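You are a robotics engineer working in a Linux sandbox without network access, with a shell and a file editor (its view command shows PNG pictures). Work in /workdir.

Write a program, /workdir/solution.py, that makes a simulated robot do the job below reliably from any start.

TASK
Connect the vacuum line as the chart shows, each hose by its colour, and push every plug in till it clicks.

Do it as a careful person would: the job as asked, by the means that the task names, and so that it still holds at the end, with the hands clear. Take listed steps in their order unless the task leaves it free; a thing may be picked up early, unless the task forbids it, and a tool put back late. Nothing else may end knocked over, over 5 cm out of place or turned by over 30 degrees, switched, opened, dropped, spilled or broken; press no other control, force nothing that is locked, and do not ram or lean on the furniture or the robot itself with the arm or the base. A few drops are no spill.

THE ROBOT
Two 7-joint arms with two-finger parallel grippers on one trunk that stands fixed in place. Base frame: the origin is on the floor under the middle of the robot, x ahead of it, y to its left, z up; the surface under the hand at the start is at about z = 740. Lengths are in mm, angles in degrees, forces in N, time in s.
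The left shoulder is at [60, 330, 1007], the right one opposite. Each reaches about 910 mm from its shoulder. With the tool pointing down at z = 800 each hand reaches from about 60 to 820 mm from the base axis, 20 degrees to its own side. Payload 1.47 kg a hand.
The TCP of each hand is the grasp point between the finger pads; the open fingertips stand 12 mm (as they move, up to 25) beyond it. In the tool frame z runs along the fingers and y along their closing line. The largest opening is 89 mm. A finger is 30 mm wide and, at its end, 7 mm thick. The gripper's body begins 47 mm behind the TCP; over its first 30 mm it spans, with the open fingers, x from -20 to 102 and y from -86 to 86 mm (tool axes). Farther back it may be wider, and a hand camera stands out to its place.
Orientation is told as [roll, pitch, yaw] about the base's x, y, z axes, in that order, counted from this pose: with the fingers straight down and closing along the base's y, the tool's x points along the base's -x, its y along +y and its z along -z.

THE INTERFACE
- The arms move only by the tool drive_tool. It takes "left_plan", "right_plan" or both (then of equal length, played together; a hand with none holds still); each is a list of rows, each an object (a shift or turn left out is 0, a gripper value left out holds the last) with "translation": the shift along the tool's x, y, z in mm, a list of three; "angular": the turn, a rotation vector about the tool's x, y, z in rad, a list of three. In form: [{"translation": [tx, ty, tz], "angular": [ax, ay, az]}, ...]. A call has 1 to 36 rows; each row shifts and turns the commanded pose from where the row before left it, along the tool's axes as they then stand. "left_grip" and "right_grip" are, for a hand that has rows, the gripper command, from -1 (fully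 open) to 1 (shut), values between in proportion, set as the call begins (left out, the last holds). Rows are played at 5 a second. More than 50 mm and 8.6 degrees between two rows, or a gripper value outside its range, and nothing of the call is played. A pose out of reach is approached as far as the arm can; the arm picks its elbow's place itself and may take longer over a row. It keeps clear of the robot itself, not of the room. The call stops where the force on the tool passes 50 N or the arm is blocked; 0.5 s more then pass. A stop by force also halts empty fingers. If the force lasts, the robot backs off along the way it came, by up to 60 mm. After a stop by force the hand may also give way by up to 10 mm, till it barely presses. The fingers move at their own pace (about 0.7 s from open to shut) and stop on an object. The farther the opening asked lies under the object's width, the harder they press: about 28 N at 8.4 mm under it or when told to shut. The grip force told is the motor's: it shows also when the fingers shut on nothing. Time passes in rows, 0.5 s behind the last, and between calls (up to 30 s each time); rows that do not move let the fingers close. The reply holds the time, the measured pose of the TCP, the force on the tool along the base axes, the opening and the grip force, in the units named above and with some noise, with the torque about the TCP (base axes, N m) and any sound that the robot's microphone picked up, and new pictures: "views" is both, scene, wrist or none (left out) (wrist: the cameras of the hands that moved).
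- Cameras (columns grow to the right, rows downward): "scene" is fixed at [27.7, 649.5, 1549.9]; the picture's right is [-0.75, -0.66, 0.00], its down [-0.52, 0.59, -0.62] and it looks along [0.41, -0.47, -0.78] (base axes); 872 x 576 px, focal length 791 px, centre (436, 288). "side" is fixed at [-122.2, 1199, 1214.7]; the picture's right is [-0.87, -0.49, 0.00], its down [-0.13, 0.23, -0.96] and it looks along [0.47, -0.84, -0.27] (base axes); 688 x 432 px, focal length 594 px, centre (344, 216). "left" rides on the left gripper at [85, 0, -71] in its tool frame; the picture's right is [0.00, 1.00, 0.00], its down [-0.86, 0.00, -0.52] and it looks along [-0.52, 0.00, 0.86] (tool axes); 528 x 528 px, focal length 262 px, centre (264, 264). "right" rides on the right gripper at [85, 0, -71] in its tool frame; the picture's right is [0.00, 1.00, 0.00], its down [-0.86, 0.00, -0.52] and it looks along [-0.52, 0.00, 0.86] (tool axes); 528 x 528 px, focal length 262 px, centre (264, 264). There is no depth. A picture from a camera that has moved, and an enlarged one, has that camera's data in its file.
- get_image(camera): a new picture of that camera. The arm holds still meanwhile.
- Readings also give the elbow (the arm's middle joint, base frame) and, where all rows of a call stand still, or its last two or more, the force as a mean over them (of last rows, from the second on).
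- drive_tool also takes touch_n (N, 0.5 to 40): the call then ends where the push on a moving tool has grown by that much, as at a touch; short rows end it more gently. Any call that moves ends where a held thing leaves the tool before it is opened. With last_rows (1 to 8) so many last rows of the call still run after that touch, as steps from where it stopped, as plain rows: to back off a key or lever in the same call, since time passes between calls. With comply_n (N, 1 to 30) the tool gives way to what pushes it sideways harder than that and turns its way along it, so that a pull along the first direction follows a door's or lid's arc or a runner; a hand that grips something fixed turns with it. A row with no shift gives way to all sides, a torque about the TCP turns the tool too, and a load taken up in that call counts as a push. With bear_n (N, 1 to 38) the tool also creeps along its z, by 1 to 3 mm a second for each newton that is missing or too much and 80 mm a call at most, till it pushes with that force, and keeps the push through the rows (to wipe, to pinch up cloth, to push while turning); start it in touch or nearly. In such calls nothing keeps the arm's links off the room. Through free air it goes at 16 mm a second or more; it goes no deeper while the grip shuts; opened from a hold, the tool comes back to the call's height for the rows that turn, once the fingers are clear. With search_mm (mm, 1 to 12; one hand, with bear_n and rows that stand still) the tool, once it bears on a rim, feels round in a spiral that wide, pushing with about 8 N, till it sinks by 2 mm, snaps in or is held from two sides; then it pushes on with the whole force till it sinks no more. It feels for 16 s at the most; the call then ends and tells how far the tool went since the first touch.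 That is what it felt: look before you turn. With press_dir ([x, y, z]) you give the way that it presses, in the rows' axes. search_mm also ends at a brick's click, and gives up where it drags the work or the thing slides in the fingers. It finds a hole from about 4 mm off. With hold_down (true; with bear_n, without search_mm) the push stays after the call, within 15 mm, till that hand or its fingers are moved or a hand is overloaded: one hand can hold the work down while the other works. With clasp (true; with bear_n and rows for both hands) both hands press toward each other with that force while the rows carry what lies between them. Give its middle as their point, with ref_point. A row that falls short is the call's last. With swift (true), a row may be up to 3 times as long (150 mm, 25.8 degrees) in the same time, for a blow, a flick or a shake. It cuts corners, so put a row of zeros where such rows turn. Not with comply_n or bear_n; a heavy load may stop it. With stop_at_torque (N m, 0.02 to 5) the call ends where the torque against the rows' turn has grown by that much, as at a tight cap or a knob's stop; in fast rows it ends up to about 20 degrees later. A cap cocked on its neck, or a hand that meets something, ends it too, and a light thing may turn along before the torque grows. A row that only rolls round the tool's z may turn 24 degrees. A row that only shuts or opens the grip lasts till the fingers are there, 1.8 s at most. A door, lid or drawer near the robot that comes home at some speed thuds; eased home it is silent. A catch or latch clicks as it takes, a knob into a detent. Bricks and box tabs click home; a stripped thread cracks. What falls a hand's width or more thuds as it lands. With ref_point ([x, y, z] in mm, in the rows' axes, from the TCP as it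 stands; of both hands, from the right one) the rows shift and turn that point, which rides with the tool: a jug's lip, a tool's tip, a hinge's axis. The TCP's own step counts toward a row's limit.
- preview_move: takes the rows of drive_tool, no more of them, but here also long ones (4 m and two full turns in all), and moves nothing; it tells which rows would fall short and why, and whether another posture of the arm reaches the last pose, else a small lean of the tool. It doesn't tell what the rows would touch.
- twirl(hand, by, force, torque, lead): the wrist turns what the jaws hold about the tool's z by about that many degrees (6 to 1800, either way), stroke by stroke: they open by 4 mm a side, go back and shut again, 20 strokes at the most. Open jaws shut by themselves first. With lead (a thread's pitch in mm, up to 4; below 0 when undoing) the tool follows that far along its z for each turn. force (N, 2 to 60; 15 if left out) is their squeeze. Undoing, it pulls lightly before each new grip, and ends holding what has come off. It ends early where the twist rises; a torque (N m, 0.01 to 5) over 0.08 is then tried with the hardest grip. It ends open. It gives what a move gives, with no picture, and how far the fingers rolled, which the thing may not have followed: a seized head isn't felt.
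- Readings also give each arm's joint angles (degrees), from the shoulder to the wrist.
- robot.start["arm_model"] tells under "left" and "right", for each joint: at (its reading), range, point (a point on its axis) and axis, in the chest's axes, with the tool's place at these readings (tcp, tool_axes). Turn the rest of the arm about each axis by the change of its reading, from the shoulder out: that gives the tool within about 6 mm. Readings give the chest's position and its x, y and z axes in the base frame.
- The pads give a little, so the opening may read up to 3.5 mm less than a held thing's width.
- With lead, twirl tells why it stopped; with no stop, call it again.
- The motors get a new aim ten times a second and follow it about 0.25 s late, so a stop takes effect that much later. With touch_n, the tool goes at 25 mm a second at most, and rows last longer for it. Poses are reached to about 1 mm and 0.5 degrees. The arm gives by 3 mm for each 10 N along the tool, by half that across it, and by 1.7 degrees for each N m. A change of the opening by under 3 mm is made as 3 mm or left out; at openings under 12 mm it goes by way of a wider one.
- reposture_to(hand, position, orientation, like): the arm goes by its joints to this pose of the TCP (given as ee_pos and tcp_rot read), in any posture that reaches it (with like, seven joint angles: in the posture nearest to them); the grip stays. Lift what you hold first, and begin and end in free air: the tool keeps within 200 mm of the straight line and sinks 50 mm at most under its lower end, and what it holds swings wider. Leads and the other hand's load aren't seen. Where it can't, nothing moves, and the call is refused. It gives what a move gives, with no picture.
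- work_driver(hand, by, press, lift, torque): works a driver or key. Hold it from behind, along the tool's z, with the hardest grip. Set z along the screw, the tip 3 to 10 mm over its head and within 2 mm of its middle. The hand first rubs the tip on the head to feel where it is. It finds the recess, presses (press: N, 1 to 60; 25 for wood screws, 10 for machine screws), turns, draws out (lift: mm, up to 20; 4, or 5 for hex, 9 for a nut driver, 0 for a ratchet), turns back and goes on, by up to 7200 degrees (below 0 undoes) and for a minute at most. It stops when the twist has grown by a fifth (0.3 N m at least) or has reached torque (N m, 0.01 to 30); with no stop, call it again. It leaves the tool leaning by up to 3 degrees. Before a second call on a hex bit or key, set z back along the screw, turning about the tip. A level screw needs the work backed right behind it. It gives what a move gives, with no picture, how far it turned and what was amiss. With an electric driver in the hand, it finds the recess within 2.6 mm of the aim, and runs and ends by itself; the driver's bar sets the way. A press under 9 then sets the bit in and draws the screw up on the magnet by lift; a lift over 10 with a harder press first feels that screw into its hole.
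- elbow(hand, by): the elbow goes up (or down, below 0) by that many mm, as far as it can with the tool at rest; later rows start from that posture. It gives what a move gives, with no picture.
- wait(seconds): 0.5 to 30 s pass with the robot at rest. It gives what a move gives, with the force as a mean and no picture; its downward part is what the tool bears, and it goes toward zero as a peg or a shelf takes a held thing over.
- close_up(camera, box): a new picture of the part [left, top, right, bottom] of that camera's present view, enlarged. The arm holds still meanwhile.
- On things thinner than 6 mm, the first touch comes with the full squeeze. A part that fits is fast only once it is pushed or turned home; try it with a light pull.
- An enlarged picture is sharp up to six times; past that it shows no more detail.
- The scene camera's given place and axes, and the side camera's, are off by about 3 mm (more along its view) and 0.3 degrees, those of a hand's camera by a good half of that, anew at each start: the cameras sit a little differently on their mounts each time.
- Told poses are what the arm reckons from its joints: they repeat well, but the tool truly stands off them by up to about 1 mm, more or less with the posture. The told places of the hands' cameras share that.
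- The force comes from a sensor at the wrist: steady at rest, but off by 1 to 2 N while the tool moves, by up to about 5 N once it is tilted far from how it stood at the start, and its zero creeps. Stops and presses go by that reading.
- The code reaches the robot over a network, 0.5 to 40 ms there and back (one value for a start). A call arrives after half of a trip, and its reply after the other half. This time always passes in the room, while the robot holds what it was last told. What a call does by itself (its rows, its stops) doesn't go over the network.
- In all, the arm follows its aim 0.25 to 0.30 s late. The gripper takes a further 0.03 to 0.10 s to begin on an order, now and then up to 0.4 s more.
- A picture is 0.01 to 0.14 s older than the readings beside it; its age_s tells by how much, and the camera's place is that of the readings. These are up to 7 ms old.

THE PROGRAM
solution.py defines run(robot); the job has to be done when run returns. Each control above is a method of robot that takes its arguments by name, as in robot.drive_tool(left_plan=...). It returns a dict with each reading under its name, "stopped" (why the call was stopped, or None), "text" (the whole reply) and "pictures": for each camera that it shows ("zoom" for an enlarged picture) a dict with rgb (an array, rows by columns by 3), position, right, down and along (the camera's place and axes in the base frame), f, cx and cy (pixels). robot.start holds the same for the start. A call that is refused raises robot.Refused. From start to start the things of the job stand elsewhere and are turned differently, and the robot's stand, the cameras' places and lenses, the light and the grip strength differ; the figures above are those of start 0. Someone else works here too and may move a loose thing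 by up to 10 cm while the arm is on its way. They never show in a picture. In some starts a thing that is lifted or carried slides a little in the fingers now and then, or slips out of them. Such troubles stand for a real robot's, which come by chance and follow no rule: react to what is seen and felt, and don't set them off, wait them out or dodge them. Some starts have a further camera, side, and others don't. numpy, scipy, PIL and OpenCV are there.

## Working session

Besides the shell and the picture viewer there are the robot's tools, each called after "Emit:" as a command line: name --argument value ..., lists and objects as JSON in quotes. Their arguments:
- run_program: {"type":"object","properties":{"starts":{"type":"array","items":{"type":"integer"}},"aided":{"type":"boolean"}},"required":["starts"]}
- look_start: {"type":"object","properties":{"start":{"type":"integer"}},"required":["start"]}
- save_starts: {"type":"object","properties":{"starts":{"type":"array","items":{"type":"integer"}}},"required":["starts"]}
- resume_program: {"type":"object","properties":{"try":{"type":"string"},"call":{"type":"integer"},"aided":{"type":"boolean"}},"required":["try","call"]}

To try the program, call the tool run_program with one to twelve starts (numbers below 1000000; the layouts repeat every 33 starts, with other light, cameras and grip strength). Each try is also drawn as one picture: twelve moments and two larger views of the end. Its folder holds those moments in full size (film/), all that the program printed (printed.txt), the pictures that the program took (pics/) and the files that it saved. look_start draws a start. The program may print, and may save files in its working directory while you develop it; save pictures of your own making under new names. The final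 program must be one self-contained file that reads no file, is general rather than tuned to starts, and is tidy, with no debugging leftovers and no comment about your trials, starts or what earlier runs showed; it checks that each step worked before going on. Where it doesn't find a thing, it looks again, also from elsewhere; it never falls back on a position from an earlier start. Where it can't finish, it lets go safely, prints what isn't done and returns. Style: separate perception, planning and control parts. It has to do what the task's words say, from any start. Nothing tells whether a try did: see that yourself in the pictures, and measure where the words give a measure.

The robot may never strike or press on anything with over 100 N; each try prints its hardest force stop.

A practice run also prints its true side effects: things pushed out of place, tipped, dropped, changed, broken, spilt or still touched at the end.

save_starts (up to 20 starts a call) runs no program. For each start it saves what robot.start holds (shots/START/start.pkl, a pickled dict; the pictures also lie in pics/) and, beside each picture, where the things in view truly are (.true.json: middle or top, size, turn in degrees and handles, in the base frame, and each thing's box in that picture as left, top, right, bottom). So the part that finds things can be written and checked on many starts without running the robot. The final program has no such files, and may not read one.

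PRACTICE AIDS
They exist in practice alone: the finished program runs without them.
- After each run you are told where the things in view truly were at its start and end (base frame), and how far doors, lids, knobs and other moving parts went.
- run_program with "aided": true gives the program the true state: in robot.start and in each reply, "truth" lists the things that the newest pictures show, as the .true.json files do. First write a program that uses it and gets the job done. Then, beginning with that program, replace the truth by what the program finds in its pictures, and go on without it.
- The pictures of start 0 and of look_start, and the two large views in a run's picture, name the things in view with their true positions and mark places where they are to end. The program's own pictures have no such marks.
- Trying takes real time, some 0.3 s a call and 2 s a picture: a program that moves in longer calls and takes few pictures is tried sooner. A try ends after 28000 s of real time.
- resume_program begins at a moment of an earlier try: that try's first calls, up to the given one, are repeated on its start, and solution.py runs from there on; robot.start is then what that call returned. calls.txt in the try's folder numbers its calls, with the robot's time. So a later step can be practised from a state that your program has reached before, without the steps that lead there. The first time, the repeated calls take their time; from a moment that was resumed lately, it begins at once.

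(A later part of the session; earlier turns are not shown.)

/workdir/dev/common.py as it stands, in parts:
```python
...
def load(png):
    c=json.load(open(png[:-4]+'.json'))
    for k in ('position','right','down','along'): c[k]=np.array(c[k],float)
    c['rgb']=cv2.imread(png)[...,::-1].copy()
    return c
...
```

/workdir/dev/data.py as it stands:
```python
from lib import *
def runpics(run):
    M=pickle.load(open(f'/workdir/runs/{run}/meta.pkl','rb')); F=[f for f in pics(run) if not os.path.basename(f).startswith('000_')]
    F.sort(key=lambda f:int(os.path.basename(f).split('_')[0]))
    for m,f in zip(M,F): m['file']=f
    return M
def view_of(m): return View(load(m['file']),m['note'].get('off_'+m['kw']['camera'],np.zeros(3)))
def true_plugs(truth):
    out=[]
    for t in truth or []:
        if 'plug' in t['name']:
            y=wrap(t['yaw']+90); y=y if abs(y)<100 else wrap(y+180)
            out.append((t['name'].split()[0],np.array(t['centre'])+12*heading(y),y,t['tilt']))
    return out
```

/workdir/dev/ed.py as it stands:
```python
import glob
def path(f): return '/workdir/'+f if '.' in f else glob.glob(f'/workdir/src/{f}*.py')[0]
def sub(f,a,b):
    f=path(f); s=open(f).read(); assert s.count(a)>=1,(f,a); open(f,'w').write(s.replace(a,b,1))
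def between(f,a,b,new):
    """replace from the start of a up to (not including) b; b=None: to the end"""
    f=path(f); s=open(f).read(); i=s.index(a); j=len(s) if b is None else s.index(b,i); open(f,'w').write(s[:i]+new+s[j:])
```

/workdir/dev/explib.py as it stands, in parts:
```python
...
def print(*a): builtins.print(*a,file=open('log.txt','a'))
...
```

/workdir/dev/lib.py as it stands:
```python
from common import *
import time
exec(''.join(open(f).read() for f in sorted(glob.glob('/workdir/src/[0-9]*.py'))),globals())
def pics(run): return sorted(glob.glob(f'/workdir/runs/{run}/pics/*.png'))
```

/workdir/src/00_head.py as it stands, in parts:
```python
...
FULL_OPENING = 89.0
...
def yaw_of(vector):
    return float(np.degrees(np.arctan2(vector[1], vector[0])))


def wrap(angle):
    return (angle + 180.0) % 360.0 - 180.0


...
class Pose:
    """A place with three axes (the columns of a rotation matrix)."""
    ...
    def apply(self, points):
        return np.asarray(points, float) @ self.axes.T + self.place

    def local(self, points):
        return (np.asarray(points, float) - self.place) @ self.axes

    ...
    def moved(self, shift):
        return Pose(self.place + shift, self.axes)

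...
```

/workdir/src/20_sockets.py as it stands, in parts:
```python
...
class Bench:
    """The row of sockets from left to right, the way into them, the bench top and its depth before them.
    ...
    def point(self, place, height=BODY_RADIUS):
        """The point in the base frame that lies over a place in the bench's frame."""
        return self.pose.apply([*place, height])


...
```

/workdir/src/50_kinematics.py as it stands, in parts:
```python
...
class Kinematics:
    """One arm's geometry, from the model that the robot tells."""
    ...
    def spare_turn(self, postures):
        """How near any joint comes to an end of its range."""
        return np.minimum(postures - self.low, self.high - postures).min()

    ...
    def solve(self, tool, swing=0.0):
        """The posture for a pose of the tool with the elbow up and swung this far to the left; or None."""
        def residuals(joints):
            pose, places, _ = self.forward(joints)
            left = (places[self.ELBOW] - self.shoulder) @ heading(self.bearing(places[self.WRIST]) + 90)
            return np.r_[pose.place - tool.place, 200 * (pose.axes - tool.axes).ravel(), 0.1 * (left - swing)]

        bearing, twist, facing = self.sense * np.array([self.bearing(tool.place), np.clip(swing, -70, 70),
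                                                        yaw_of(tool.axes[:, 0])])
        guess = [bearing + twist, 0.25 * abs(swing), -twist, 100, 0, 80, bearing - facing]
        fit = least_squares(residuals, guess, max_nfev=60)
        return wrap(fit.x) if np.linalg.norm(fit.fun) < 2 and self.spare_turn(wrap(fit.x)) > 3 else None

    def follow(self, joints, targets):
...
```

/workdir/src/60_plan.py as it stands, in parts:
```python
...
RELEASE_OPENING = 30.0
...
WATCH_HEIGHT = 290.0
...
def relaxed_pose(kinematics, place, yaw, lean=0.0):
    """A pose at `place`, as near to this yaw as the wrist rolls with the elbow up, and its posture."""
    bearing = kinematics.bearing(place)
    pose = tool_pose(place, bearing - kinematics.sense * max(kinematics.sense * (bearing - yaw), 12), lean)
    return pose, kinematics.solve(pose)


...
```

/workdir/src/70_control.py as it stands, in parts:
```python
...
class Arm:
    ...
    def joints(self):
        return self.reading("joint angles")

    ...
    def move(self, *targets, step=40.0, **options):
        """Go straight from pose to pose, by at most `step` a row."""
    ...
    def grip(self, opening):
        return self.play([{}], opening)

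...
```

View /workdir/runs/018_start63/film.png

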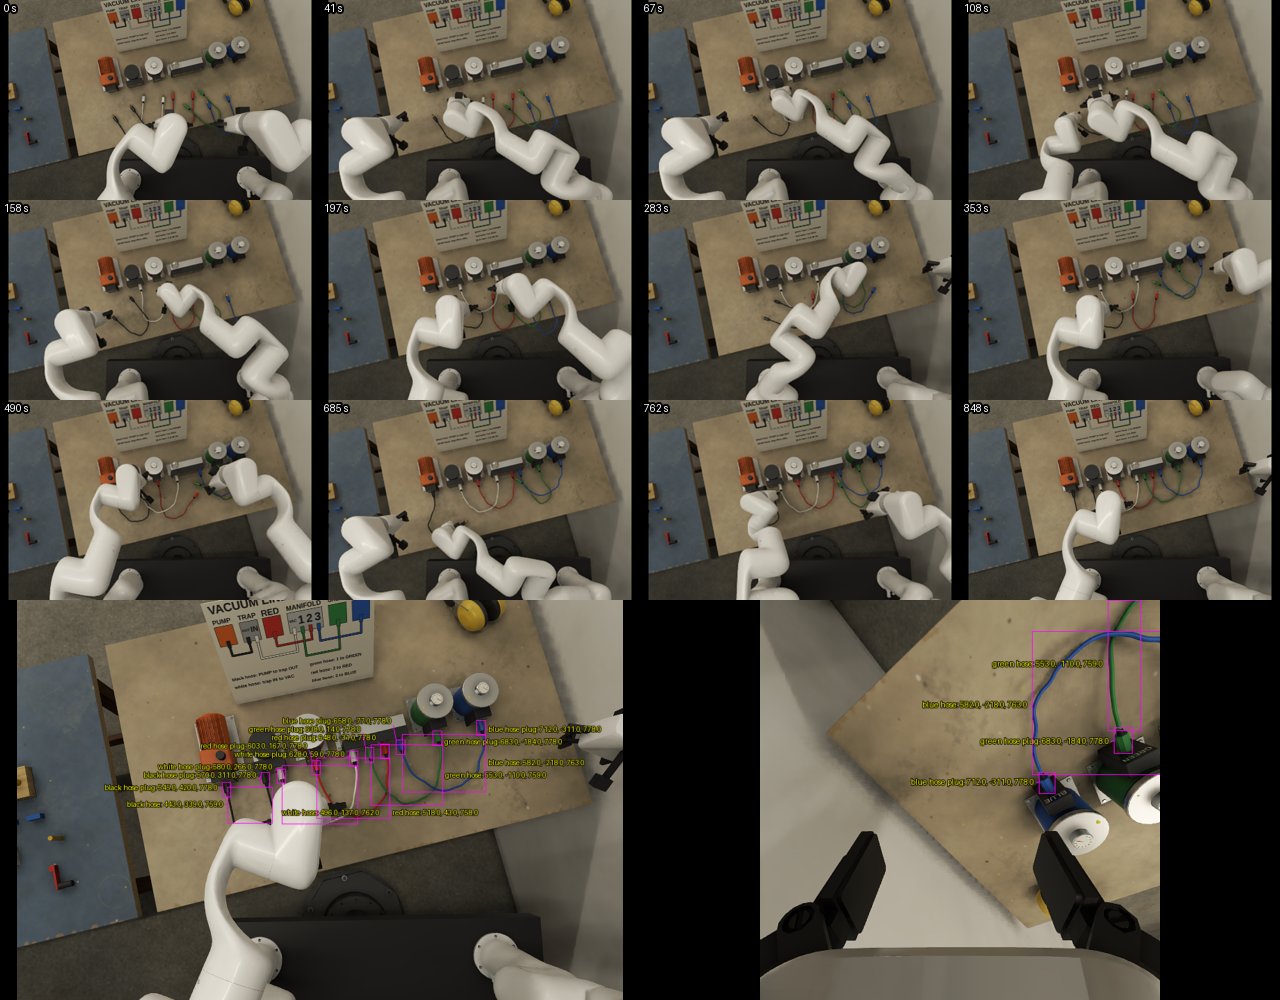

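```bash
cd /workdir/dev; head -20 rt.py; cat > tw.py <<'EOF'
from data import *
np.set_printoptions(precision=1,suppress=True)
st=pickle.load(open('/workdir/shots/30/start.pkl','rb'))
chest = Pose(np.array(st["chest position"], float), np.array(st["chest axes"], float).T)
K={h:Kinematics(st['arm_model'][h],chest) for h in('left','right')}
m=runpics('018_start63')[20]; r,y,t,d=m['note']['bench']; b=Bench(r,y,t)
k=K['right']; print(k.low,k.high,k.sense,K['left'].sense)
import scipy.optimize as so
_ls=least_squares
def ls(*a,**kw):
    f=_ls(*a,**kw); print('   ',np.array(a[1]),f.x,np.linalg.norm(f.fun),f.nfev); return f
Kinematics.solve.__globals__['least_squares']=ls
for aside in (170,230,330):
    place=b.point([-165,-aside],WATCH_HEIGHT); p,j=relaxed_pose(k,place,b.yaw); print(place,yaw_of(-p.axes[:,0]),j)
EOF
python3 tw.py
```

```text
from data import *
from ikfit import K
import time
arms={'left':K['l'],'right':K['r']}
rows=[];seen=set()
for run in sorted(sum((glob.glob(f'/workdir/runs/{a}') for a in sys.argv[1:]),[])):
    M=pickle.load(open(run+'/meta.pkl','rb'))
    for m in M:
        n=m['note']
        if 'step' not in n or 'plug' not in n or (run,n['step']) in seen or n['step']>14: continue
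        seen.add((run,n['step'])); b=Bench(*n['bench'][:3]); p=Plug(None,0,*n['plug'])
        leans=safe_leans(p.along(-26),p.yaw,[]) or LEANS
        goal=b.rings[n['socket']]-22*heading(b.yaw); start=b.point(p.along(-22)); t=time.process_time()
        R=plan_routes(arms,b,leans,ROLLS,start,p.yaw+b.yaw,goal,b.yaw); t=time.process_time()-t
        if not R: print(run[-7:],n['step'],n['socket'],p.place.round(),round(p.yaw),'NONE'); continue
        r=R[0];k=arms[r.hand]
        take=grasp_pose(start,p.yaw+b.yaw,r.lean,b.top); push=grasp_pose(goal,b.yaw,r.lean,goal[2]-8.3).turned(goal,heading(b.yaw),r.roll)
        Q=k.follow(r.joints,[take.moved(150*UP),take,take.moved(54*UP),push.moved(25*UP-30*heading(b.yaw)),push,push.moved(70*UP)])
        E=np.array([k.elbow(q) for q in Q]); ey=b.pose.local(E)[:,1]; sw=(E-k.shoulder)@heading(k.bearing(start)+90)
        rows.append((t,k.spare_turn(Q),abs(sw).max(),r.joints[6]>0,ey.min(),ey.max(),r.roll!=0,Q[:,5].min()))
[-175. -116. -175.   -3. -175.  -95. -175.] [175. 118. 175. 181. 175. 178. 175.] 1.0 -1.0
    [ 22.4   0.   -0.  100.    0.   80.  192. ] [ 22.1   2.6   0.2 103.8  -0.   73.6 192. ] 0.0007622746128716575 25
[ 515.  -142.6 1028.4] 10.354284078397777 [  22.1    2.6    0.2  103.8   -0.    73.6 -168. ]
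    [ 15.4   0.   -0.  100.    0.   80.  192. ] [ 14.9   1.3   0.4 105.3  -0.   73.4 192. ] 0.0007622746103199453 27
[ 528.2 -201.2 1028.4] 3.358542520499529 [  14.9    1.3    0.4  105.3   -0.    73.4 -168. ]
    [   3.6    0.    -0.   100.     0.    80.  -168. ] [   3.4    2.4    0.2  104.    -0.    73.6 -168. ] 0.0007622746153940757 26
[ 550.  -298.7 1028.4] -8.377563892414353 [   3.4    2.4    0.2  104.    -0.    73.6 -168. ]
```

Emit:
save_starts --starts '[63,67,85]'

```text
shots/63: start.pkl, pics/000_scene.true.json, pics/000_right.true.json, pics/000_left.true.json, pics/000_side.true.json
shots/67: start.pkl, pics/000_scene.true.json, pics/000_right.true.json, pics/000_left.true.json, pics/000_side.true.json
shots/85: start.pkl, pics/000_scene.true.json, pics/000_right.true.json, pics/000_left.true.json, pics/000_side.true.json
```

```bash
cd /workdir/dev; sed -i 's#shots/30/#shots/63/#' tw.py; python3 tw.py; grep -E "read_wiring| rep |WIRING" ../runs/019_start67/log.txt | head -14 | cut -c1-150;  grep -E "read_wiring| rep |WIRING" ../runs/019_start85/log.txt | head -12 | cut -c1-150
```

```text
[-175. -116. -175.   -3. -175.  -95. -175.] [175. 118. 175. 181. 175. 178. 175.] 1.0 -1.0
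    [ 22.4   0.   -0.  100.    0.   80.  192. ] [ 202.7   -2.6 -180.4  103.8    0.    73.6  192. ] 0.00020403916129198743 24
[ 515.  -142.6 1028.4] 10.384685261459438 None
    [ 15.4   0.   -0.  100.    0.   80.  192. ] [ 196.1   -1.3 -180.7  105.3    0.    73.4  192. ] 0.0002040391611565578 33
[ 528.2 -201.2 1028.4] 3.387558565845051 None
    [   3.6    0.    -0.   100.     0.    80.  -168. ] [ 184.    -2.4 -180.4  104.1    0.    73.6 -168. ] 0.00020403916115140856 22
[ 550.  -298.7 1028.4] -8.352792013198693 None
   #3 t=1.4 rep l reposture [ 399.7  200.7 1050.1] [  0.  -19.9   0.1] F [0.  0.  0.2] w 88.8 0.1 q [  27  -38   -1  142  -11   58 -150] e [ -62  393 
   #4 t=3.3 rep r reposture [ 400.3 -200.2 1050.5] [ -0.1 -19.9   0.1] F [ 0.2  0.3 -0.3] w 88.8 0.2 q [  27  -37   -1  142  -11   58 -150] e [ -61 -3
   #11 t=5.4 rep r reposture [ 355.3 -349.5 1024. ] [ -0.1   0.  -15.9] F [ 0.4  0.4 -0.5] w 88.8 0.0 q [  -2  -36   -1  140   -1   77 -167] e [ -72 -
   #12 pic8 left run/run/run/read_wiring
   #13 pic9 left run/run/run/read_wiring
   #14 pic10 left run/run/run/read_wiring
   #15 pic11 left run/run/run/read_wiring
   #16 t=7.3 rep l reposture [ 347.5  230.2 1023.5] [ 0.  -0.3  0.9] F [0.1 0.  0.3] w 88.8 0.1 q [  19  -35    0  139    0   76 -160] e [ -57  371 12
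   #17 t=9.0 rep r reposture [ 476.8  -97.5 1073.5] [ -0.3 -40.1   1. ] F [ 0.1 -0.5 -0.7] w 88.8 0.0 q [  35  -23    0  135  -36   39 -122] e [   8 -
   #18 pic12 right run/run/run/read_wiring
   #19 pic13 right run/run/run/read_wiring
WIRING True pics 6
   #20 t=10.9 rep r reposture [ 354.5 -289.6 1023.5] [ 0.3 -0.1 -4.2] F [ 0.   0.2 -0.2] w 88.8 0.0 q [  10  -36   -2  140   -1   76 -167] e [ -68 -35
   #21 t=11.9 rep l reposture [ 348.3  170.  1023.6] [ 0.1 -0.2  0.8] F [0.  0.2 0.2] w 88.8 0.1 q [  30  -29    0  135    0   74 -150] e [ -24  379 1
   #3 t=2.1 rep l reposture [ 400.2  200.  1049.9] [ -0.2 -20.    0.2] F [ 0.2 -0.3 -0.1] w 88.8 0.0 q [  27  -37   -1  142  -11   58 -150] e [ -61  3
   #4 t=3.5 rep r reposture [ 400.1 -200.  1050.2] [  0.2 -20.    0.1] F [-0.4 -0.2 -0.1] w 88.8 0.1 q [  27  -38   -1  142  -11   58 -150] e [ -61 -3
   #11 t=5.2 rep r reposture [ 458.6 -283.8 1032.3] [ 0.1  0.1 -5.4] F [-0.2  0.3  0.2] w 88.8 0.0 q [   8  -15   -1  122    0   73 -168] e [  36 -334
   #12 pic8 left run/run/run/read_wiring
   #13 t=6.4 rep l reposture [ 389.9  292.9 1032.7] [-0.1 -0.3  6.9] F [ 0.1 -0.1 -0.6] w 88.8 0.1 q [   8  -29   -2  133   -1   75 -166] e [ -35  346
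   #14 pic9 right run/run/run/read_wiring
   #15 t=7.4 rep r reposture [ 451.  -223.6 1032. ] [ 0.  -0.1  3.2] F [-0.1  0.2  0. ] w 88.8 0.1 q [  15  -14    0  121    0   73 -168] e [  39 -336
   #16 t=9.2 rep l reposture [ 485.3  212.5 1042.6] [ -0.3 -50.    7. ] F [ 0.1 -0.2  0.3] w 88.8 0.1 q [  18  -32    0  152  -56   23 -109] e [ -46  
   #17 pic10 left run/run/run/read_wiring
   #18 t=11.1 rep l reposture [ 397.   232.3 1032.5] [-0.1 -0.3  6.7] F [-0.3 -0.4 -0.4] w 88.8 0.0 q [  17  -25   -1  130    0   74 -157] e [ -14  35
   #19 t=13.1 rep r reposture [ 531.5 -184.4 1042.7] [  0.  -50.1   5.2] F [-0.6 -0.2 -0.9] w 88.8 0.1 q [  15  -21   -1  146  -51    9 -124] e [   5 
   #20 pic11 right run/run/run/read_wiring
```

```bash
cd /workdir/dev; cat > tw.py <<'EOF'
from data import *
np.set_printoptions(precision=0,suppress=True,linewidth=200)
def models(s):
    st=pickle.load(open(f'/workdir/shots/{s}/start.pkl','rb'))
    chest = Pose(np.array(st["chest position"], float), np.array(st["chest axes"], float).T)
    return {h:Kinematics(st['arm_model'][h],chest) for h in('left','right')}
_ls=least_squares; last=[0]
def ls(*a,**kw):
    f=_ls(*a,**kw); last[0]=(np.array(a[1]),wrap(f.x),round(np.linalg.norm(f.fun),1),f.nfev); return f
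Kinematics.solve.__globals__['least_squares']=ls
S=sorted(os.listdir('/workdir/shots')); n=Counter(); bad=Counter(); shown=0; Q=[]
for i,run in enumerate(sorted(glob.glob('/workdir/runs/01[3789]*'))):
    K=models(S[i%len(S)]); M=pickle.load(open(run+'/meta.pkl','rb')); b=Bench(*M[-1]['note']['bench'][:3])
    for h,k in K.items():
        side=np.sign(k.shoulder[1])
        T=[('watch',b.point([-165,side*a],WATCH_HEIGHT),b.yaw,0) for a in (170,230,330,420,500)]
        T+=[('chart1',b.pose.apply((-40,side*40,340)),b.yaw,40),('chart2',b.pose.apply((-80,side*200,300)),b.yaw,50)]
        T+=[('survey',np.array([x,y*side,1050.]),0,20) for x,y in ((400, 200), (520, 230), (330, 260), (620, 200))]
        for name,p,y,l in T:
            pose,j=relaxed_pose(k,p,y,l); n[name]+=1
            if j is None:
                bad[name]+=1
                if bad[name]<5: print(name,h,p,*last[0])
            else: Q.append(j)
print(n,bad); print(np.min(Q,0),np.max(Q,0))
EOF
time python3 tw.py
```

```text
survey left [ 620.  200. 1050.] [ 13.   0.   0. 100.   0.  80. 193.] [-165.   -4.  180.  105.   -6.   52. -162.] 0.0 8
survey right [ 620. -200. 1050.] [  13.    0.   -0.  100.    0.   80. -167.] [-165.   -4.  180.  105.   -6.   52. -162.] 0.0 9
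watch left [ 504.  138. 1039.] [ 23.   0.   0. 100.   0.  80. 198.] [-156.   -1.  179.  104.    0.   75. -162.] 0.0 7
chart1 left [ 616.   -3. 1089.] [ 31.   0.   0. 100.   0.  80. 206.] [-145.   -9.  180.  100.  -31.   39. -131.] 0.0 8
survey left [ 620.  200. 1050.] [ 13.   0.   0. 100.   0.  80. 193.] [-165.   -4.  180.  105.   -6.   52. -162.] 0.0 8
chart1 right [ 609.  -82. 1089.] [  24.    0.   -0.  100.    0.   80. -150.] [-150.   -1. -180.  109.  -35.   40. -124.] 0.0 9
survey right [ 620. -200. 1050.] [  13.    0.   -0.  100.    0.   80. -167.] [-165.   -4. -180.  105.   -6.   52. -162.] 0.0 9
chart1 right [ 676.  -71. 1072.] [ 23.   0.  -0. 100.   0.  80. 192.] [-156.  -12. -180.  102.  -18.   28. -154.] 0.0 15
chart2 right [ 675. -236. 1032.] [   9.    0.   -0.  100.    0.   80. -168.] [-174.   -5. -180.  121.  -54.    9. -121.] 0.0 9
chart1 right [ 565.   10. 1071.] [ 34.   0.  -0. 100.   0.  80. 210.] [-141.   -3.  180.  110.  -37.   39. -121.] 0.0 7
chart2 right [ 689. -212. 1040.] [  11.    0.   -0.  100.    0.   80. -168.] [-172.   -7. -180.  117.  -49.   10. -125.] 0.0 8
watch left [ 485.  526. 1024.] [ -25.    0.    0.  100.    0.   80. -168.] [ 156.    2.  179.  110.   -0.   72. -168.] 0.0 17
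chart2 left [ 651.  189. 1036.] [ 13.   0.   0. 100.   0.  80. 192.] [-169.   -2.  180.  124.  -53.    9. -121.] 0.0 8
watch right [ 526. -169. 1026.] [  19.    0.   -0.  100.    0.   80. -155.] [-161.   -3. -180.  104.    0.   73. -155.] 0.0 9
watch right [ 519. -229. 1026.] [  12.    0.   -0.  100.    0.   80. -161.] [-167.    2.  180.  109.    0.   73. -161.] 0.0 8
chart2 right [ 653. -238. 1038.] [   9.    0.   -0.  100.    0.   80. -168.] [ 179.    0. -173.  125.  -53.    9. -121.] 0.0 10
Counter({'watch': 480, 'survey': 384, 'chart1': 96, 'chart2': 96}) Counter({'survey': 96, 'chart1': 44, 'chart2': 6, 'watch': 4})
[-164.  -58. -164.   55.  -64.    7. -168.] [ 50.  38.   0. 170.   0.  87. -92.]
real	0m6.892s
user	0m6.891s
sys	0m0.137s
```

```bash
cd /workdir/dev; python3 - <<'EOF'
from ed import *
sub('50_kin','''        return wrap(fit.x) if np.linalg.norm(fit.fun) < 2 and self.spare_turn(wrap(fit.x)) > 3 else None
''','''        joints = wrap(fit.x)
        if abs(joints[2]) > 110:    # the shoulder gives the same posture when it is turned over
            joints[:3] = wrap(joints[:3] * [1, -1, 1] + [180, 0, 180])
        return joints if np.linalg.norm(fit.fun) < 2 and self.spare_turn(joints) > 3 else None
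''')
EOF
python3 tw.py; cd ..; grep -n -B3 -A3 "out of reach" runs/019_start75/log.txt | cut -c1-330 | head -20; grep "out of reach" runs/018_start63/log.txt | cut -c1-400; grep -n -B4 "thud" runs/019_start68/log.txt runs/018_start70/log.txt | cut -c18-260
```

```text
Counter({'watch': 480, 'survey': 384, 'chart1': 96, 'chart2': 96}) Counter()
[ -47.  -58.   -8.   55.  -64.    7. -168.] [ 53.  38.  16. 170.   0.  87. -92.]
24-   #21 t=20.6 dri r descend [433.1 308.4 791.2] [  0.2 -17.7  -1.7] F [0.1 0.  0.2] w 26.0 0.0 q [  63   64    3   50  -22   60 -105] e [ 189  -74 1088]
25-   #22 t=24.6 dri r touch_down [433.2 308.5 770.6] [  0.  -18.1  -1.1] F [-0.1 -0.3  1.1] w 26.0 0.5 q [  63   66    3   50  -23   58 -104] e [ 190  -72 1079] stopped in row 17 (right hand): the force on the tool changed by as much as was asked; the commanded pose now lies on the row's line, as far along as 
26-   #23 t=29.2 dri r withdraw [429.6 306.6 868.5] [  0.  -18.1  -1.1] F [0.1 0.1 0.3] w 26.0 0.0 q [  63   58    4   48  -22   68 -107] e [ 183  -83 1117]
27:   #24 t=30.7 dri r withdraw [428.8 305.9 948.4] [ -0.2 -18.   -1.1] F [ 0.2  0.2 -0.6] w 26.0 0.0 q [  65   64    2   25  -18   84 -113] e [ 180  -71 1090] right hand out of reach, approached as far as the arm can: row 3 (row 3: the arm is stretched; short by 35.0 mm and 0.0 degrees)
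28-   #25 t=31.9 dri r withdraw [429.3 305.4 948.7] [ -0.3 -17.9  -1.1] F [ 0.1 -0.1  0.3] w 88.7 0.1 q [  65   65    2   23  -18   85 -113] e [ 181  -69 1084]
29-BENCH [683.1  -0.7 742.4] 13.8 304.0 true top 743.7 [array([-0.8,  1.8, -0.3]), array([-0.2,  1.1,  0.5])]
30-   #26 t=34.4 rep r reposture [ 578.  -264.  1032.7] [ 0.  -0.1 -4.4] F [0.  0.2 0. ] w 88.7 0.0 q [  10    8   -2   96    0   76 -169] e [ 154 -317 1289]
   #96 t=110.4 dri l plug_in [445.7 407.3 817.7] [ 7.6 -9.8 30.2] F [ 0.5 -0.2 -0.6] w 16.5 27.8 q [ -17   -2    8  149  -22   28 -138] e [ 103  335 1301] left hand out of reach, approached as far as the arm can: row 11 (row 11: the arm would meet the other arm; short by 3.0 mm and 1.0 degrees)
   #438 t=691.5 dri r withdraw [338.  292.9 929.3] [  0.   -8.1 -56. ] F [-0.4 -0.1 -0.4] w 17.1 0.0 q [ 73  64 -22  24  13  97 -60] e [ 162  -63 1089] right hand out of reach, approached as far as the arm can: row 2 (row 2: the arm is stretched; short by 11.0 mm and 0.0 degrees)
log.txt-243-   #187 t=322.7 dri l drag [390.5 291.8 771.4] [ -0.1  -7.9 -15.2] F [ 0.3  0.  -0.1] w 4.7 27.6 q [ 116    9 -102  162   37   15  144] e [  90  275 1298]
log.txt-244-   #188 t=323.7 dri l withdraw [390.4 291.8 771.3] [ -0.2  -7.9 -15.2] F [ 0.1 -0.1  0. ] w 16.7 0.0 q [ 116    9 -102  162   37   15  144] e [  90  275 1298]
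log.txt-245-   #189 t=328.3 dri l withdraw [386.6 290.6 867. ] [ -0.1  -8.  -15.2] F [-0.1 -0.1 -0.5] w 16.7 0.5 q [ 136   38 -126  158   44   47  138] e [ -20  192 1258]
log.txt-246-   #190 t=329.5 dri l withdraw [386.4 291.5 982.1] [ -0.1  -8.1 -15.3] F [ 1.   1.6 -2.4] w 17.1 1.5 q [ 136   47 -140  146   34   70  141] e [ -54  176 1235]
log.txt:247:   #191 t=330.9 dri l withdraw [386.2 290.7 982.5] [  0.1  -7.8 -15.5] F [-0.5 -0.4 -0.2] w 88.7 0.1 q [ 136   48 -140  146   34   70  141] e [ -54  175 1234] heard: thud

log.txt-402-   #310 t=499.9 dri l take [ 464.8 -145.6  758.8] [-0.1 -8.1 20.4] F [0.  0.1 0.3] w 5.3 27.7 q [  51   43    1   91  -12   44 -100] e [ 209  144 1185]
log.txt-403-   #311 t=504.5 dri l drag [ 385.6 -107.6  761.3] [-0.2 -8.1 20.4] F [ 0.  -0.3  0.1] w 5.3 27.7 q [ 54  31   1 113 -15  36 -93] e [ 173  172 1233]
log.txt-404-   #312 t=505.5 dri l withdraw [ 385.7 -107.4  761.2] [-0.1 -8.1 20. ] F [-0.1  0.2 -0.2] w 16.8 0.2 q [ 54  30   1 113 -15  35 -93] e [ 173  172 1233]
log.txt-405-   #313 t=510.2 dri l withdraw [ 383.3 -108.5  854.5] [-0.2 -8.4 20.3] F [ 2.5  0.  -2.1] w 17.3 0.1 q [ 53  20   4 111 -13  48 -95] e [ 148  208 1264] stopped in row 19 (left hand): the force on the tool changed by as much as was 
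log.txt:406:   #314 t=515.1 dri l withdraw [ 397.2 -108.8  769.7] [-0.2 -7.9 19.6] F [-0.2  0.1  0.2] w 16.8 0.0 q [ 52  31   3 111 -15  37 -94] e [ 179  176 1232] heard: thud
```

```bash
cd /workdir; sed -n 230,243p runs/019_start68/log.txt | cut -c1-170; cat > solution.py <<'EOF'
import numpy as np
def run(robot):
    robot.get_image(camera="left")
    for cam in ("side","scene"):
        try: p=robot.get_image(camera=cam)["pictures"][cam]
        except Exception: continue
        d=np.array(robot.start["left_ee_pos"])-[0,0,50]-p["position"]
        u=p["cx"]+p["f"]*(d@p["right"])/(d@p["along"]); v=p["cy"]+p["f"]*(d@p["down"])/(d@p["along"])
        h,w=p["rgb"].shape[:2]; u=int(np.clip(u,100,w-100)); v=int(np.clip(v,100,h-100))
        robot.close_up(camera=cam,box=[u-100,v-100,u+100,v+100])
EOF
```

```text
SEEN 1.61 (array([ 3.4, -0.1, -4.5]), -3, 66) hold None
TIGHT None
   #180 t=306.7 rep l reposture [515.1 285.8 962. ] [ -0.1  -0.2 -25.2] F [-0.1 -0.2 -0.3] w 88.7 0.0 q [ 15  -2  -9 120   0  62 160] e [ 102  328 1302]
ROUTE left 8
   #181 pic40 left connect/pull_free/look_down
SEEN 1.46 (array([ 4.3, -0.1, -4.5]), -2, 66) hold None
PULL (118.0, array([-130.,  221.]), -21, 6.6, array([-36., -17.]))
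   #182 t=310.8 rep l reposture [476.3 296.7 962.5] [  0.   -0.3 -15.4] F [-0.1  0.1 -0.4] w 88.7 0.0 q [ 117   22 -119  128   21   65  152] e [  62  234 1289]
ROUTE left 8
   #183 t=312.2 dri l descend [423.1 311.7 878.7] [ -0.1  -7.6 -15.8] F [-0.1 -0.9 -0.1] w 14.9 0.0 q [ 128   29 -126  151   37   45  139] e [  21  213 1278]
   #184 t=317.0 dri l descend [424.9 311.3 775.4] [  0.3  -8.3 -15.8] F [ 0.2 -0.3 -0.8] w 14.9 0.0 q [ 81   5 -74 157  23  15 149] e [ 116  299 1298]
   #185 t=318.9 dri l touch_down [425.  311.8 768.8] [ -0.1  -8.  -15.2] F [-0.4 -0.1  0.3] w 14.9 0.0 q [ 73   8 -65 156  31  15 143] e [ 123  286 1295] stopped in row 7
   #186 t=319.9 dri l take [424.9 311.7 768.7] [ -0.1  -8.  -15.2] F [-0.1 -0.3 -0.5] w 4.7 27.4 q [ 73   8 -65 156  31  15 143] e [ 123  286 1295]
   #187 t=322.7 dri l drag [390.5 291.8 771.4] [ -0.1  -7.9 -15.2] F [ 0.3  0.  -0.1] w 4.7 27.6 q [ 116    9 -102  162   37   15  144] e [  90  275 1298]
```

Emit:
resume_program --try "019_start68" --call 190

```text
start 68: the program ran to its end; ended at 330 s after 5 calls; force stops 0; side effects: black hose is still touched; picture: runs/021_start68/film.png
truly, at the start (base frame, mm): black hose middle [351.0, 357.0, 748.0]; black hose plug middle [482.0, 380.0, 750.0], turned -105.0 degrees; black hose plug middle [448.0, 264.0, 750.0], turned -109.0 degrees; white hose middle [361.0, 255.0, 747.0]; white hose plug middle [469.0, 331.0, 750.0], turned -81.0 degrees; white hose plug middle [487.0, 226.0, 751.0], turned -75.0 degrees; red hose middle [374.0, 156.0, 748.0]; red hose plug middle [508.0, 165.0, 750.0], turned -112.0 degrees; red hose plug middle [462.0, 58.0, 750.0], turned -112.0 degrees; green hose middle [401.0, -48.0, 746.0]; green hose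 plug middle [535.0, -6.0, 750.0], turned -97.0 degrees; green hose plug middle [497.0, -144.0, 750.0], turned -108.0 degrees; blue hose middle [406.0, -199.0, 746.0]; blue hose plug middle [529.0, -184.0, 750.0], turned -112.0 degrees; blue hose plug middle [510.0, -289.0, 750.0], turned -107.0 degrees
truly, at the end (base frame, mm): black hose middle [419.0, 367.0, 898.0]; black hose plug middle [529.0, 472.0, 782.0], turned -83.0 degrees; black hose plug middle [452.0, 258.0, 912.0], turned -82.0 degrees; white hose middle [444.0, 200.0, 762.0]; white hose plug middle [543.0, 315.0, 782.0], turned -85.0 degrees; white hose plug middle [563.0, 103.0, 782.0], turned -85.0 degrees; red hose middle [400.0, 173.0, 755.0]; red hose plug middle [553.0, 214.0, 782.0], turned -85.0 degrees; red hose plug middle [463.0, 57.0, 750.0], turned -116.0 degrees; green hose middle [401.0, -48.0, 746.0]; green hose plug middle [535.0, -6.0, 750.0], turned -97.0 degrees; green hose plug middle [497.0, -144.0, 750.0], turned -108.0 degrees; blue hose middle [458.0, -245.0, 757.0]; blue hose plug middle [550.0, -169.0, 750.0], turned -83.0 degrees; blue hose plug middle [597.0, -274.0, 782.0], turned -85.0 degrees
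```

Emit:
resume_program --try "018_start70" --call 313

```text
start 70: the program ran to its end; ended at 510 s after 5 calls; force stops 0; side effects: blue hose a is still touched; green hose is still touched; blue hose is still touched; picture: runs/022_start70/film.png
truly, at the start (base frame, mm): black hose middle [257.0, 321.0, 736.0]; black hose plug middle [304.0, 445.0, 740.0], turned -47.0 degrees; black hose plug middle [384.0, 361.0, 740.0], turned -47.0 degrees; white hose middle [329.0, 215.0, 736.0]; white hose plug middle [433.0, 295.0, 740.0], turned -78.0 degrees; white hose plug middle [458.0, 182.0, 740.0], turned -80.0 degrees; red hose middle [317.0, 83.0, 736.0]; red hose plug middle [441.0, 134.0, 740.0], turned -92.0 degrees; red hose plug middle [431.0, 18.0, 740.0], turned -95.0 degrees; green hose middle [322.0, -84.0, 738.0]; green hose plug middle [450.0, -50.0, 740.0], turned -102.0 degrees; green hose plug middle [427.0, -171.0, 741.0], turned -105.0 degrees; blue hose middle [391.0, -192.0, 736.0]; blue hose plug middle [507.0, -131.0, 740.0], turned -90.0 degrees; blue hose plug middle [512.0, -247.0, 740.0], turned -88.0 degrees
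truly, at the end (base frame, mm): black hose middle [372.0, 383.0, 753.0]; black hose plug middle [485.0, 447.0, 771.0], turned -86.0 degrees; black hose plug middle [494.0, 335.0, 771.0], turned -85.0 degrees; white hose middle [396.0, 174.0, 756.0]; white hose plug middle [497.0, 289.0, 771.0], turned -85.0 degrees; white hose plug middle [514.0, 77.0, 771.0], turned -86.0 degrees; red hose middle [403.0, 78.0, 752.0]; red hose plug middle [505.0, 187.0, 771.0], turned -85.0 degrees; red hose plug middle [521.0, -15.0, 771.0], turned -86.0 degrees; green hose middle [419.0, -82.0, 802.0]; green hose plug middle [517.0, 31.0, 772.0], turned -85.0 degrees; green hose plug middle [533.0, -171.0, 772.0], turned -87.0 degrees; blue hose middle [386.0, -230.0, 790.0]; blue hose plug middle [420.0, -78.0, 832.0], turned -50.0 degrees; blue hose plug middle [543.0, -301.0, 771.0], turned -86.0 degrees
```

```bash
cd /workdir; python3 - <<'EOF'
from PIL import Image; import glob
F=[]
for r in ('021_start68','022_start70'):
    P=sorted(f for f in glob.glob(f'runs/{r}/pics/*.png')); print(P)
    P=[f for f in P if '/000_' not in f]
    F+=[f for f in P if 'zoom' in f or 'left' in f][-3:]
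W=Image.new('RGB',(1200,800))
for i,f in enumerate(F): W.paste(Image.open(f).resize((400,400)),(i%3*400,i//3*400))
W.save('view/m.png')
EOF
```

```text
['runs/021_start68/pics/225_left.png', 'runs/021_start68/pics/226_side.png', 'runs/021_start68/pics/227_zoom.png', 'runs/021_start68/pics/228_scene.png', 'runs/021_start68/pics/229_zoom.png']
['runs/022_start70/pics/358_left.png', 'runs/022_start70/pics/359_side.png', 'runs/022_start70/pics/360_zoom.png', 'runs/022_start70/pics/361_scene.png', 'runs/022_start70/pics/362_zoom.png']
```

View /workdir/view/m.png

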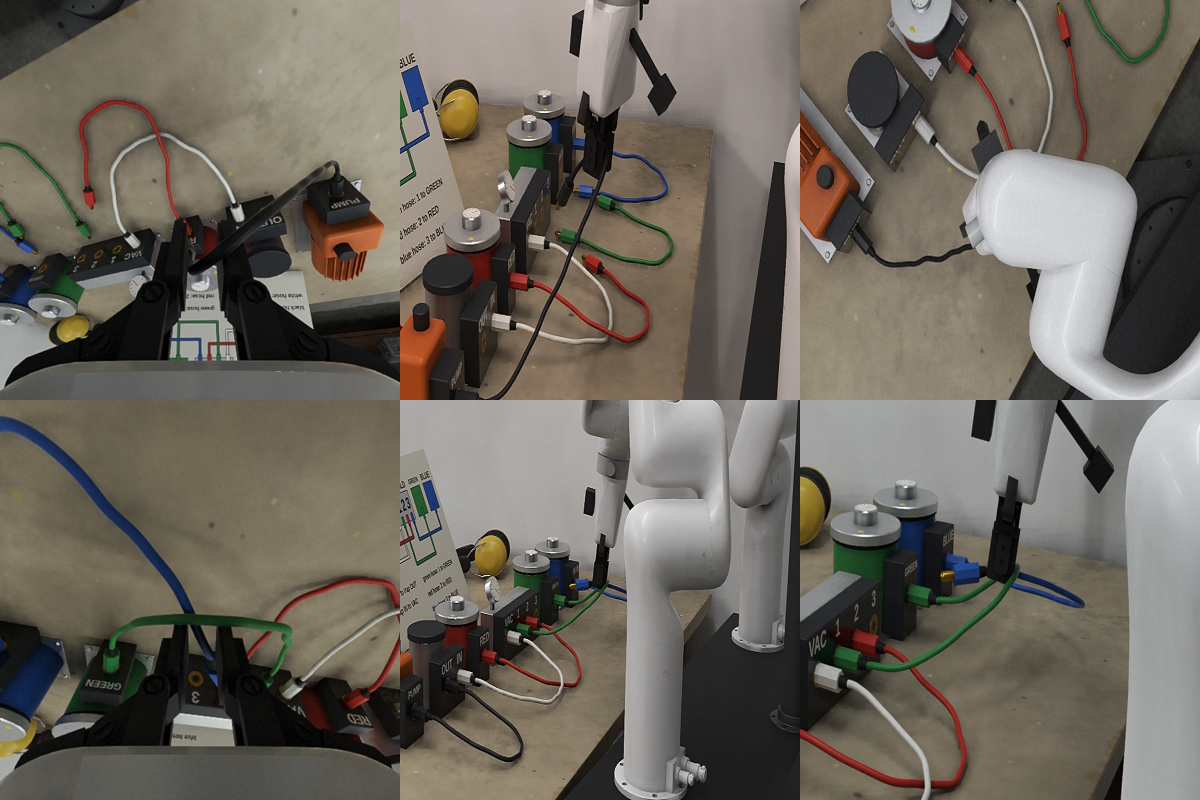

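```bash
cd /workdir/dev; python3 - <<'EOF'
from ed import *
sub('80_job','arm.grip(min(arm.opening + 12, RELEASE_OPENING))','arm.grip(max(arm.opening + 12, RELEASE_OPENING))')
sub('80_job','''        """Draw what is held along the bench; where it catches, ease off again."""''','''        """Draw what is held along the bench, easing off if it catches; then open so wide that no hose is wedged."""''')
sub('80_job','''            arm.move(start.moved(0.7 * (arm.pose.place - start.place)), step=5)
''','''            arm.move(start.moved(0.7 * (arm.pose.place - start.place)), step=5)
        arm.grip(FULL_OPENING / 2)
''')
EOF
cat > creep.py <<'EOF'
from data import *
np.set_printoptions(precision=1,suppress=True,linewidth=200)
for run in sorted(sum((glob.glob(f'/workdir/runs/{a}*') for a in sys.argv[1:]),[])):
    M=pickle.load(open(run+'/meta.pkl','rb')); b=Bench(*M[-1]['note']['bench'][:3]); P={}
    for m in M[-10:]:
        for t in m['truth'] or []:
            if 'plug' in t['name']:
                l=b.pose.local(t['centre']); P[abs(b.row-l[1]).argmin()]=l
    if len(P)<10: continue
    L=np.array([P[i] for i in range(10)]); f=np.polyfit(L[:,1],L[:,0],1); print(run[-11:],L[:,0]-np.polyval(f,L[:,1]),f[1].round(1))
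EOF
python3 creep.py 017 019
```

```text
017_start40 [ 0.1  0.   0.1 -0.2 -0.2 -0.1 -0.   0.1  0.2 -0. ] -12.5
017_start49 [-0.1  0.1 -0.4  0.2  0.4 -0.1  0.4 -0.2  0.1 -0.3] -10.6
017_start51 [-0.4  0.5 -0.1 -0.1 -0.3  0.3 -0.2  0.3  0.1 -0.2] -10.5
017_start55 [ 0.1  0.   0.2  0.4 -0.5 -0.3 -0.   0.1 -0.8  0.9] -12.5
017_start58 [ 0.2 -0.3 -0.   0.   0.4 -0.3 -0.   0.2 -0.3  0.1] -12.2
017_start59 [-0.2  0.3 -0.1 -0.3  0.5  0.  -0.3  0.3 -0.1 -0.1] -12.1
017_start60 [-0.1  0.5 -0.3  0.2 -0.4 -0.2  0.   0.3 -0.4  0.3] -12.5
017_start61 [-0.2  0.1  0.2 -0.2  0.1  0.2  0.2  0.2 -0.5  0. ] -13.4
017_start62 [-0.2  0.2  0.3  0.4 -0.4 -0.3 -0.2 -0.2  0.1  0.3] -11.7
017_start64 [ 0.3 -0.3 -0.2 -0.3  0.2  0.3  0.5 -0.4  0.1 -0.2] -12.1
017_start65 [ 0.3 -0.  -0.1 -0.4  0.3  0.2  0.  -0.1 -0.4  0.3] -12.5
019_start67 [-0.1 -0.3  0.2  0.1 -0.2  0.3 -0.2  0.3  0.1 -0.3] -12.9
019_start68 [-0.  -0.1 -0.3  0.5  0.5  0.3  0.1 -1.1 -0.1  0.2] -13.4
019_start71 [ 0.3  0.2 -0.3  0.1  0.1 -0.4  0.1 -0.4 -0.3  0.6] -13.5
019_start72 [-0.  -0.   0.3 -0.3 -0.3  0.1  0.4 -0.2 -0.2  0.2] -12.8
019_start74 [ 0.2  0.  -0.  -0.2 -0.4 -0.5  0.4  0.3  0.2 -0.1] -11.2
019_start75 [ 0.3 -0.8  0.4 -0.3  0.1  0.1  0.6 -0.2 -0.  -0.2] -11.1
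019_start78 [ 0.1 -0.1  0.  -0.1 -0.  -0.   0.1  0.1  0.1 -0.1] -11.8
019_start79 [ 0.1 -0.9  0.1  0.4  0.3  0.2  0.2  0.1 -0.  -0.4] -11.8
019_start80 [ 0.1  0.4 -0.3  0.   0.3 -0.5 -0.3 -0.   0.2  0.2] -14.0
019_start81 [ 0.3 -0.1 -0.2 -0.4  0.1  0.1  0.3  0.3 -0.2 -0.1] -13.3
019_start83 [ 0.3 -0.1 -0.1  0.2 -0.1 -0.2 -0.2 -0.2  0.5 -0. ] -12.9
019_start85 [-0.  -0.2  0.3  0.2  0.1 -0.4  0.3 -0.2 -0.3  0.3] -12.1
```

```bash
cd /workdir/dev; cat > hist.py <<'EOF'
from data import *
np.set_printoptions(precision=1,suppress=True,linewidth=200)
for a in sys.argv[1:]:
    run,s=a.split(':'); s=int(s); print(a)
    M=pickle.load(open(f'/workdir/runs/{run}/meta.pkl','rb')); b=Bench(*M[-1]['note']['bench'][:3]); last=None
    for m in M:
        for t in m['truth'] or []:
            if 'plug' in t['name']:
                l=b.pose.local(t['centre'])
                if abs(b.row[s]-l[1])<6 and l[0]>-22 and l[2]>35:
                    cur=(tuple(t['centre']),t['yaw'],t['tilt'])
                    if cur!=last: print('  ',m['n'],m['who'][-25:],cur,l[0].round(1))
                    last=cur
print(t)
EOF
python3 hist.py 019_start68:7 019_start79:1 019_start75:1 017_start55:8
```

```text
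019_start68:7
   222 find_loose_plugs/overview ((574.0, -35.0, 782.0), -85.0, 90) -14.0
   235 /aim/look_between_fingers ((574.0, -35.0, 782.0), -84.0, 90) -14.0
019_start79:1
   116 find_loose_plugs/overview ((586.0, 224.0, 773.0), -98.0, 91) -12.5
019_start75:1
   86 find_loose_plugs/overview ((610.0, 254.0, 783.0), -77.0, 91) -10.2
   127 /aim/look_between_fingers ((610.0, 254.0, 783.0), -76.0, 91) -10.2
   277 run/inspect/gap_at ((610.0, 254.0, 783.0), -77.0, 92) -10.2
   321 find_loose_plugs/overview ((610.0, 254.0, 783.0), -76.0, 91) -10.2
   330 g_in/look_between_fingers ((610.0, 254.0, 783.0), -77.0, 91) -10.2
017_start55:8
   250 find_loose_plugs/overview ((580.0, -250.0, 781.0), -83.0, 90) -14.9
   271 find_loose_plugs/overview ((580.0, -250.0, 781.0), -83.0, 91) -14.9
   284 /aim/look_between_fingers ((580.0, -250.0, 781.0), -84.0, 91) -14.9
   340 find_loose_plugs/overview ((580.0, -250.0, 782.0), -84.0, 90) -14.9
   354 /aim/look_between_fingers ((580.0, -250.0, 781.0), -84.0, 90) -14.9
   385 g_in/look_between_fingers ((580.0, -250.0, 781.0), -83.0, 90) -14.9
   392 run/inspect/gap_at ((580.0, -250.0, 781.0), -83.0, 91) -14.9
{'name': 'blue hose plug', 'centre': [598.0, -379.0, 781.0], 'size': [17.0, 17.0, 56.0], 'yaw': -83.0, 'tilt': 90, 'foot_top_z': [772.0, 791.0]}
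```

```bash
cd /workdir; cat dev/det.sh; bash dev/det.sh 019_start68 210 219 w; echo; bash dev/det.sh 019_start79 104 113 w; echo;  bash dev/det.sh 019_start75 75 83 w; echo; bash dev/det.sh 019_start72 330 352 w
```

```text
#!/bin/bash
# det.sh run from to : compact call log
awk -v a=$2 -v b=$3 '/^   #/{n=substr($1,2)+0} n>=a&&n<=b' /workdir/runs/$1/log.txt | grep -v ' pic[0-9]' | sed -E 's/ +/ /g; s/\[ /[/g; s/ \]/]/g; s/; the commanded pose is now the measured one//; s/\((left|right) hand\)//; s/the force on the tool changed by as much as was asked.*/T/; s/the (left|right) tool went since the first touch/went/; s/ e \[[^]]*\]//; s/ q \[[^]]*\]//; s/ t=[0-9.]* dri//; s/stopped in row/row/; s/\.([] ])/\1/g' | cut -c1-${4:-200}


cut: invalid byte/character position ‘w’
Try 'cut --help' for more information.
cut: invalid byte/character position ‘w’
Try 'cut --help' for more information.
cut: invalid byte/character position ‘w’
Try 'cut --help' for more information.
cut: invalid byte/character position ‘w’
Try 'cut --help' for more information.
```

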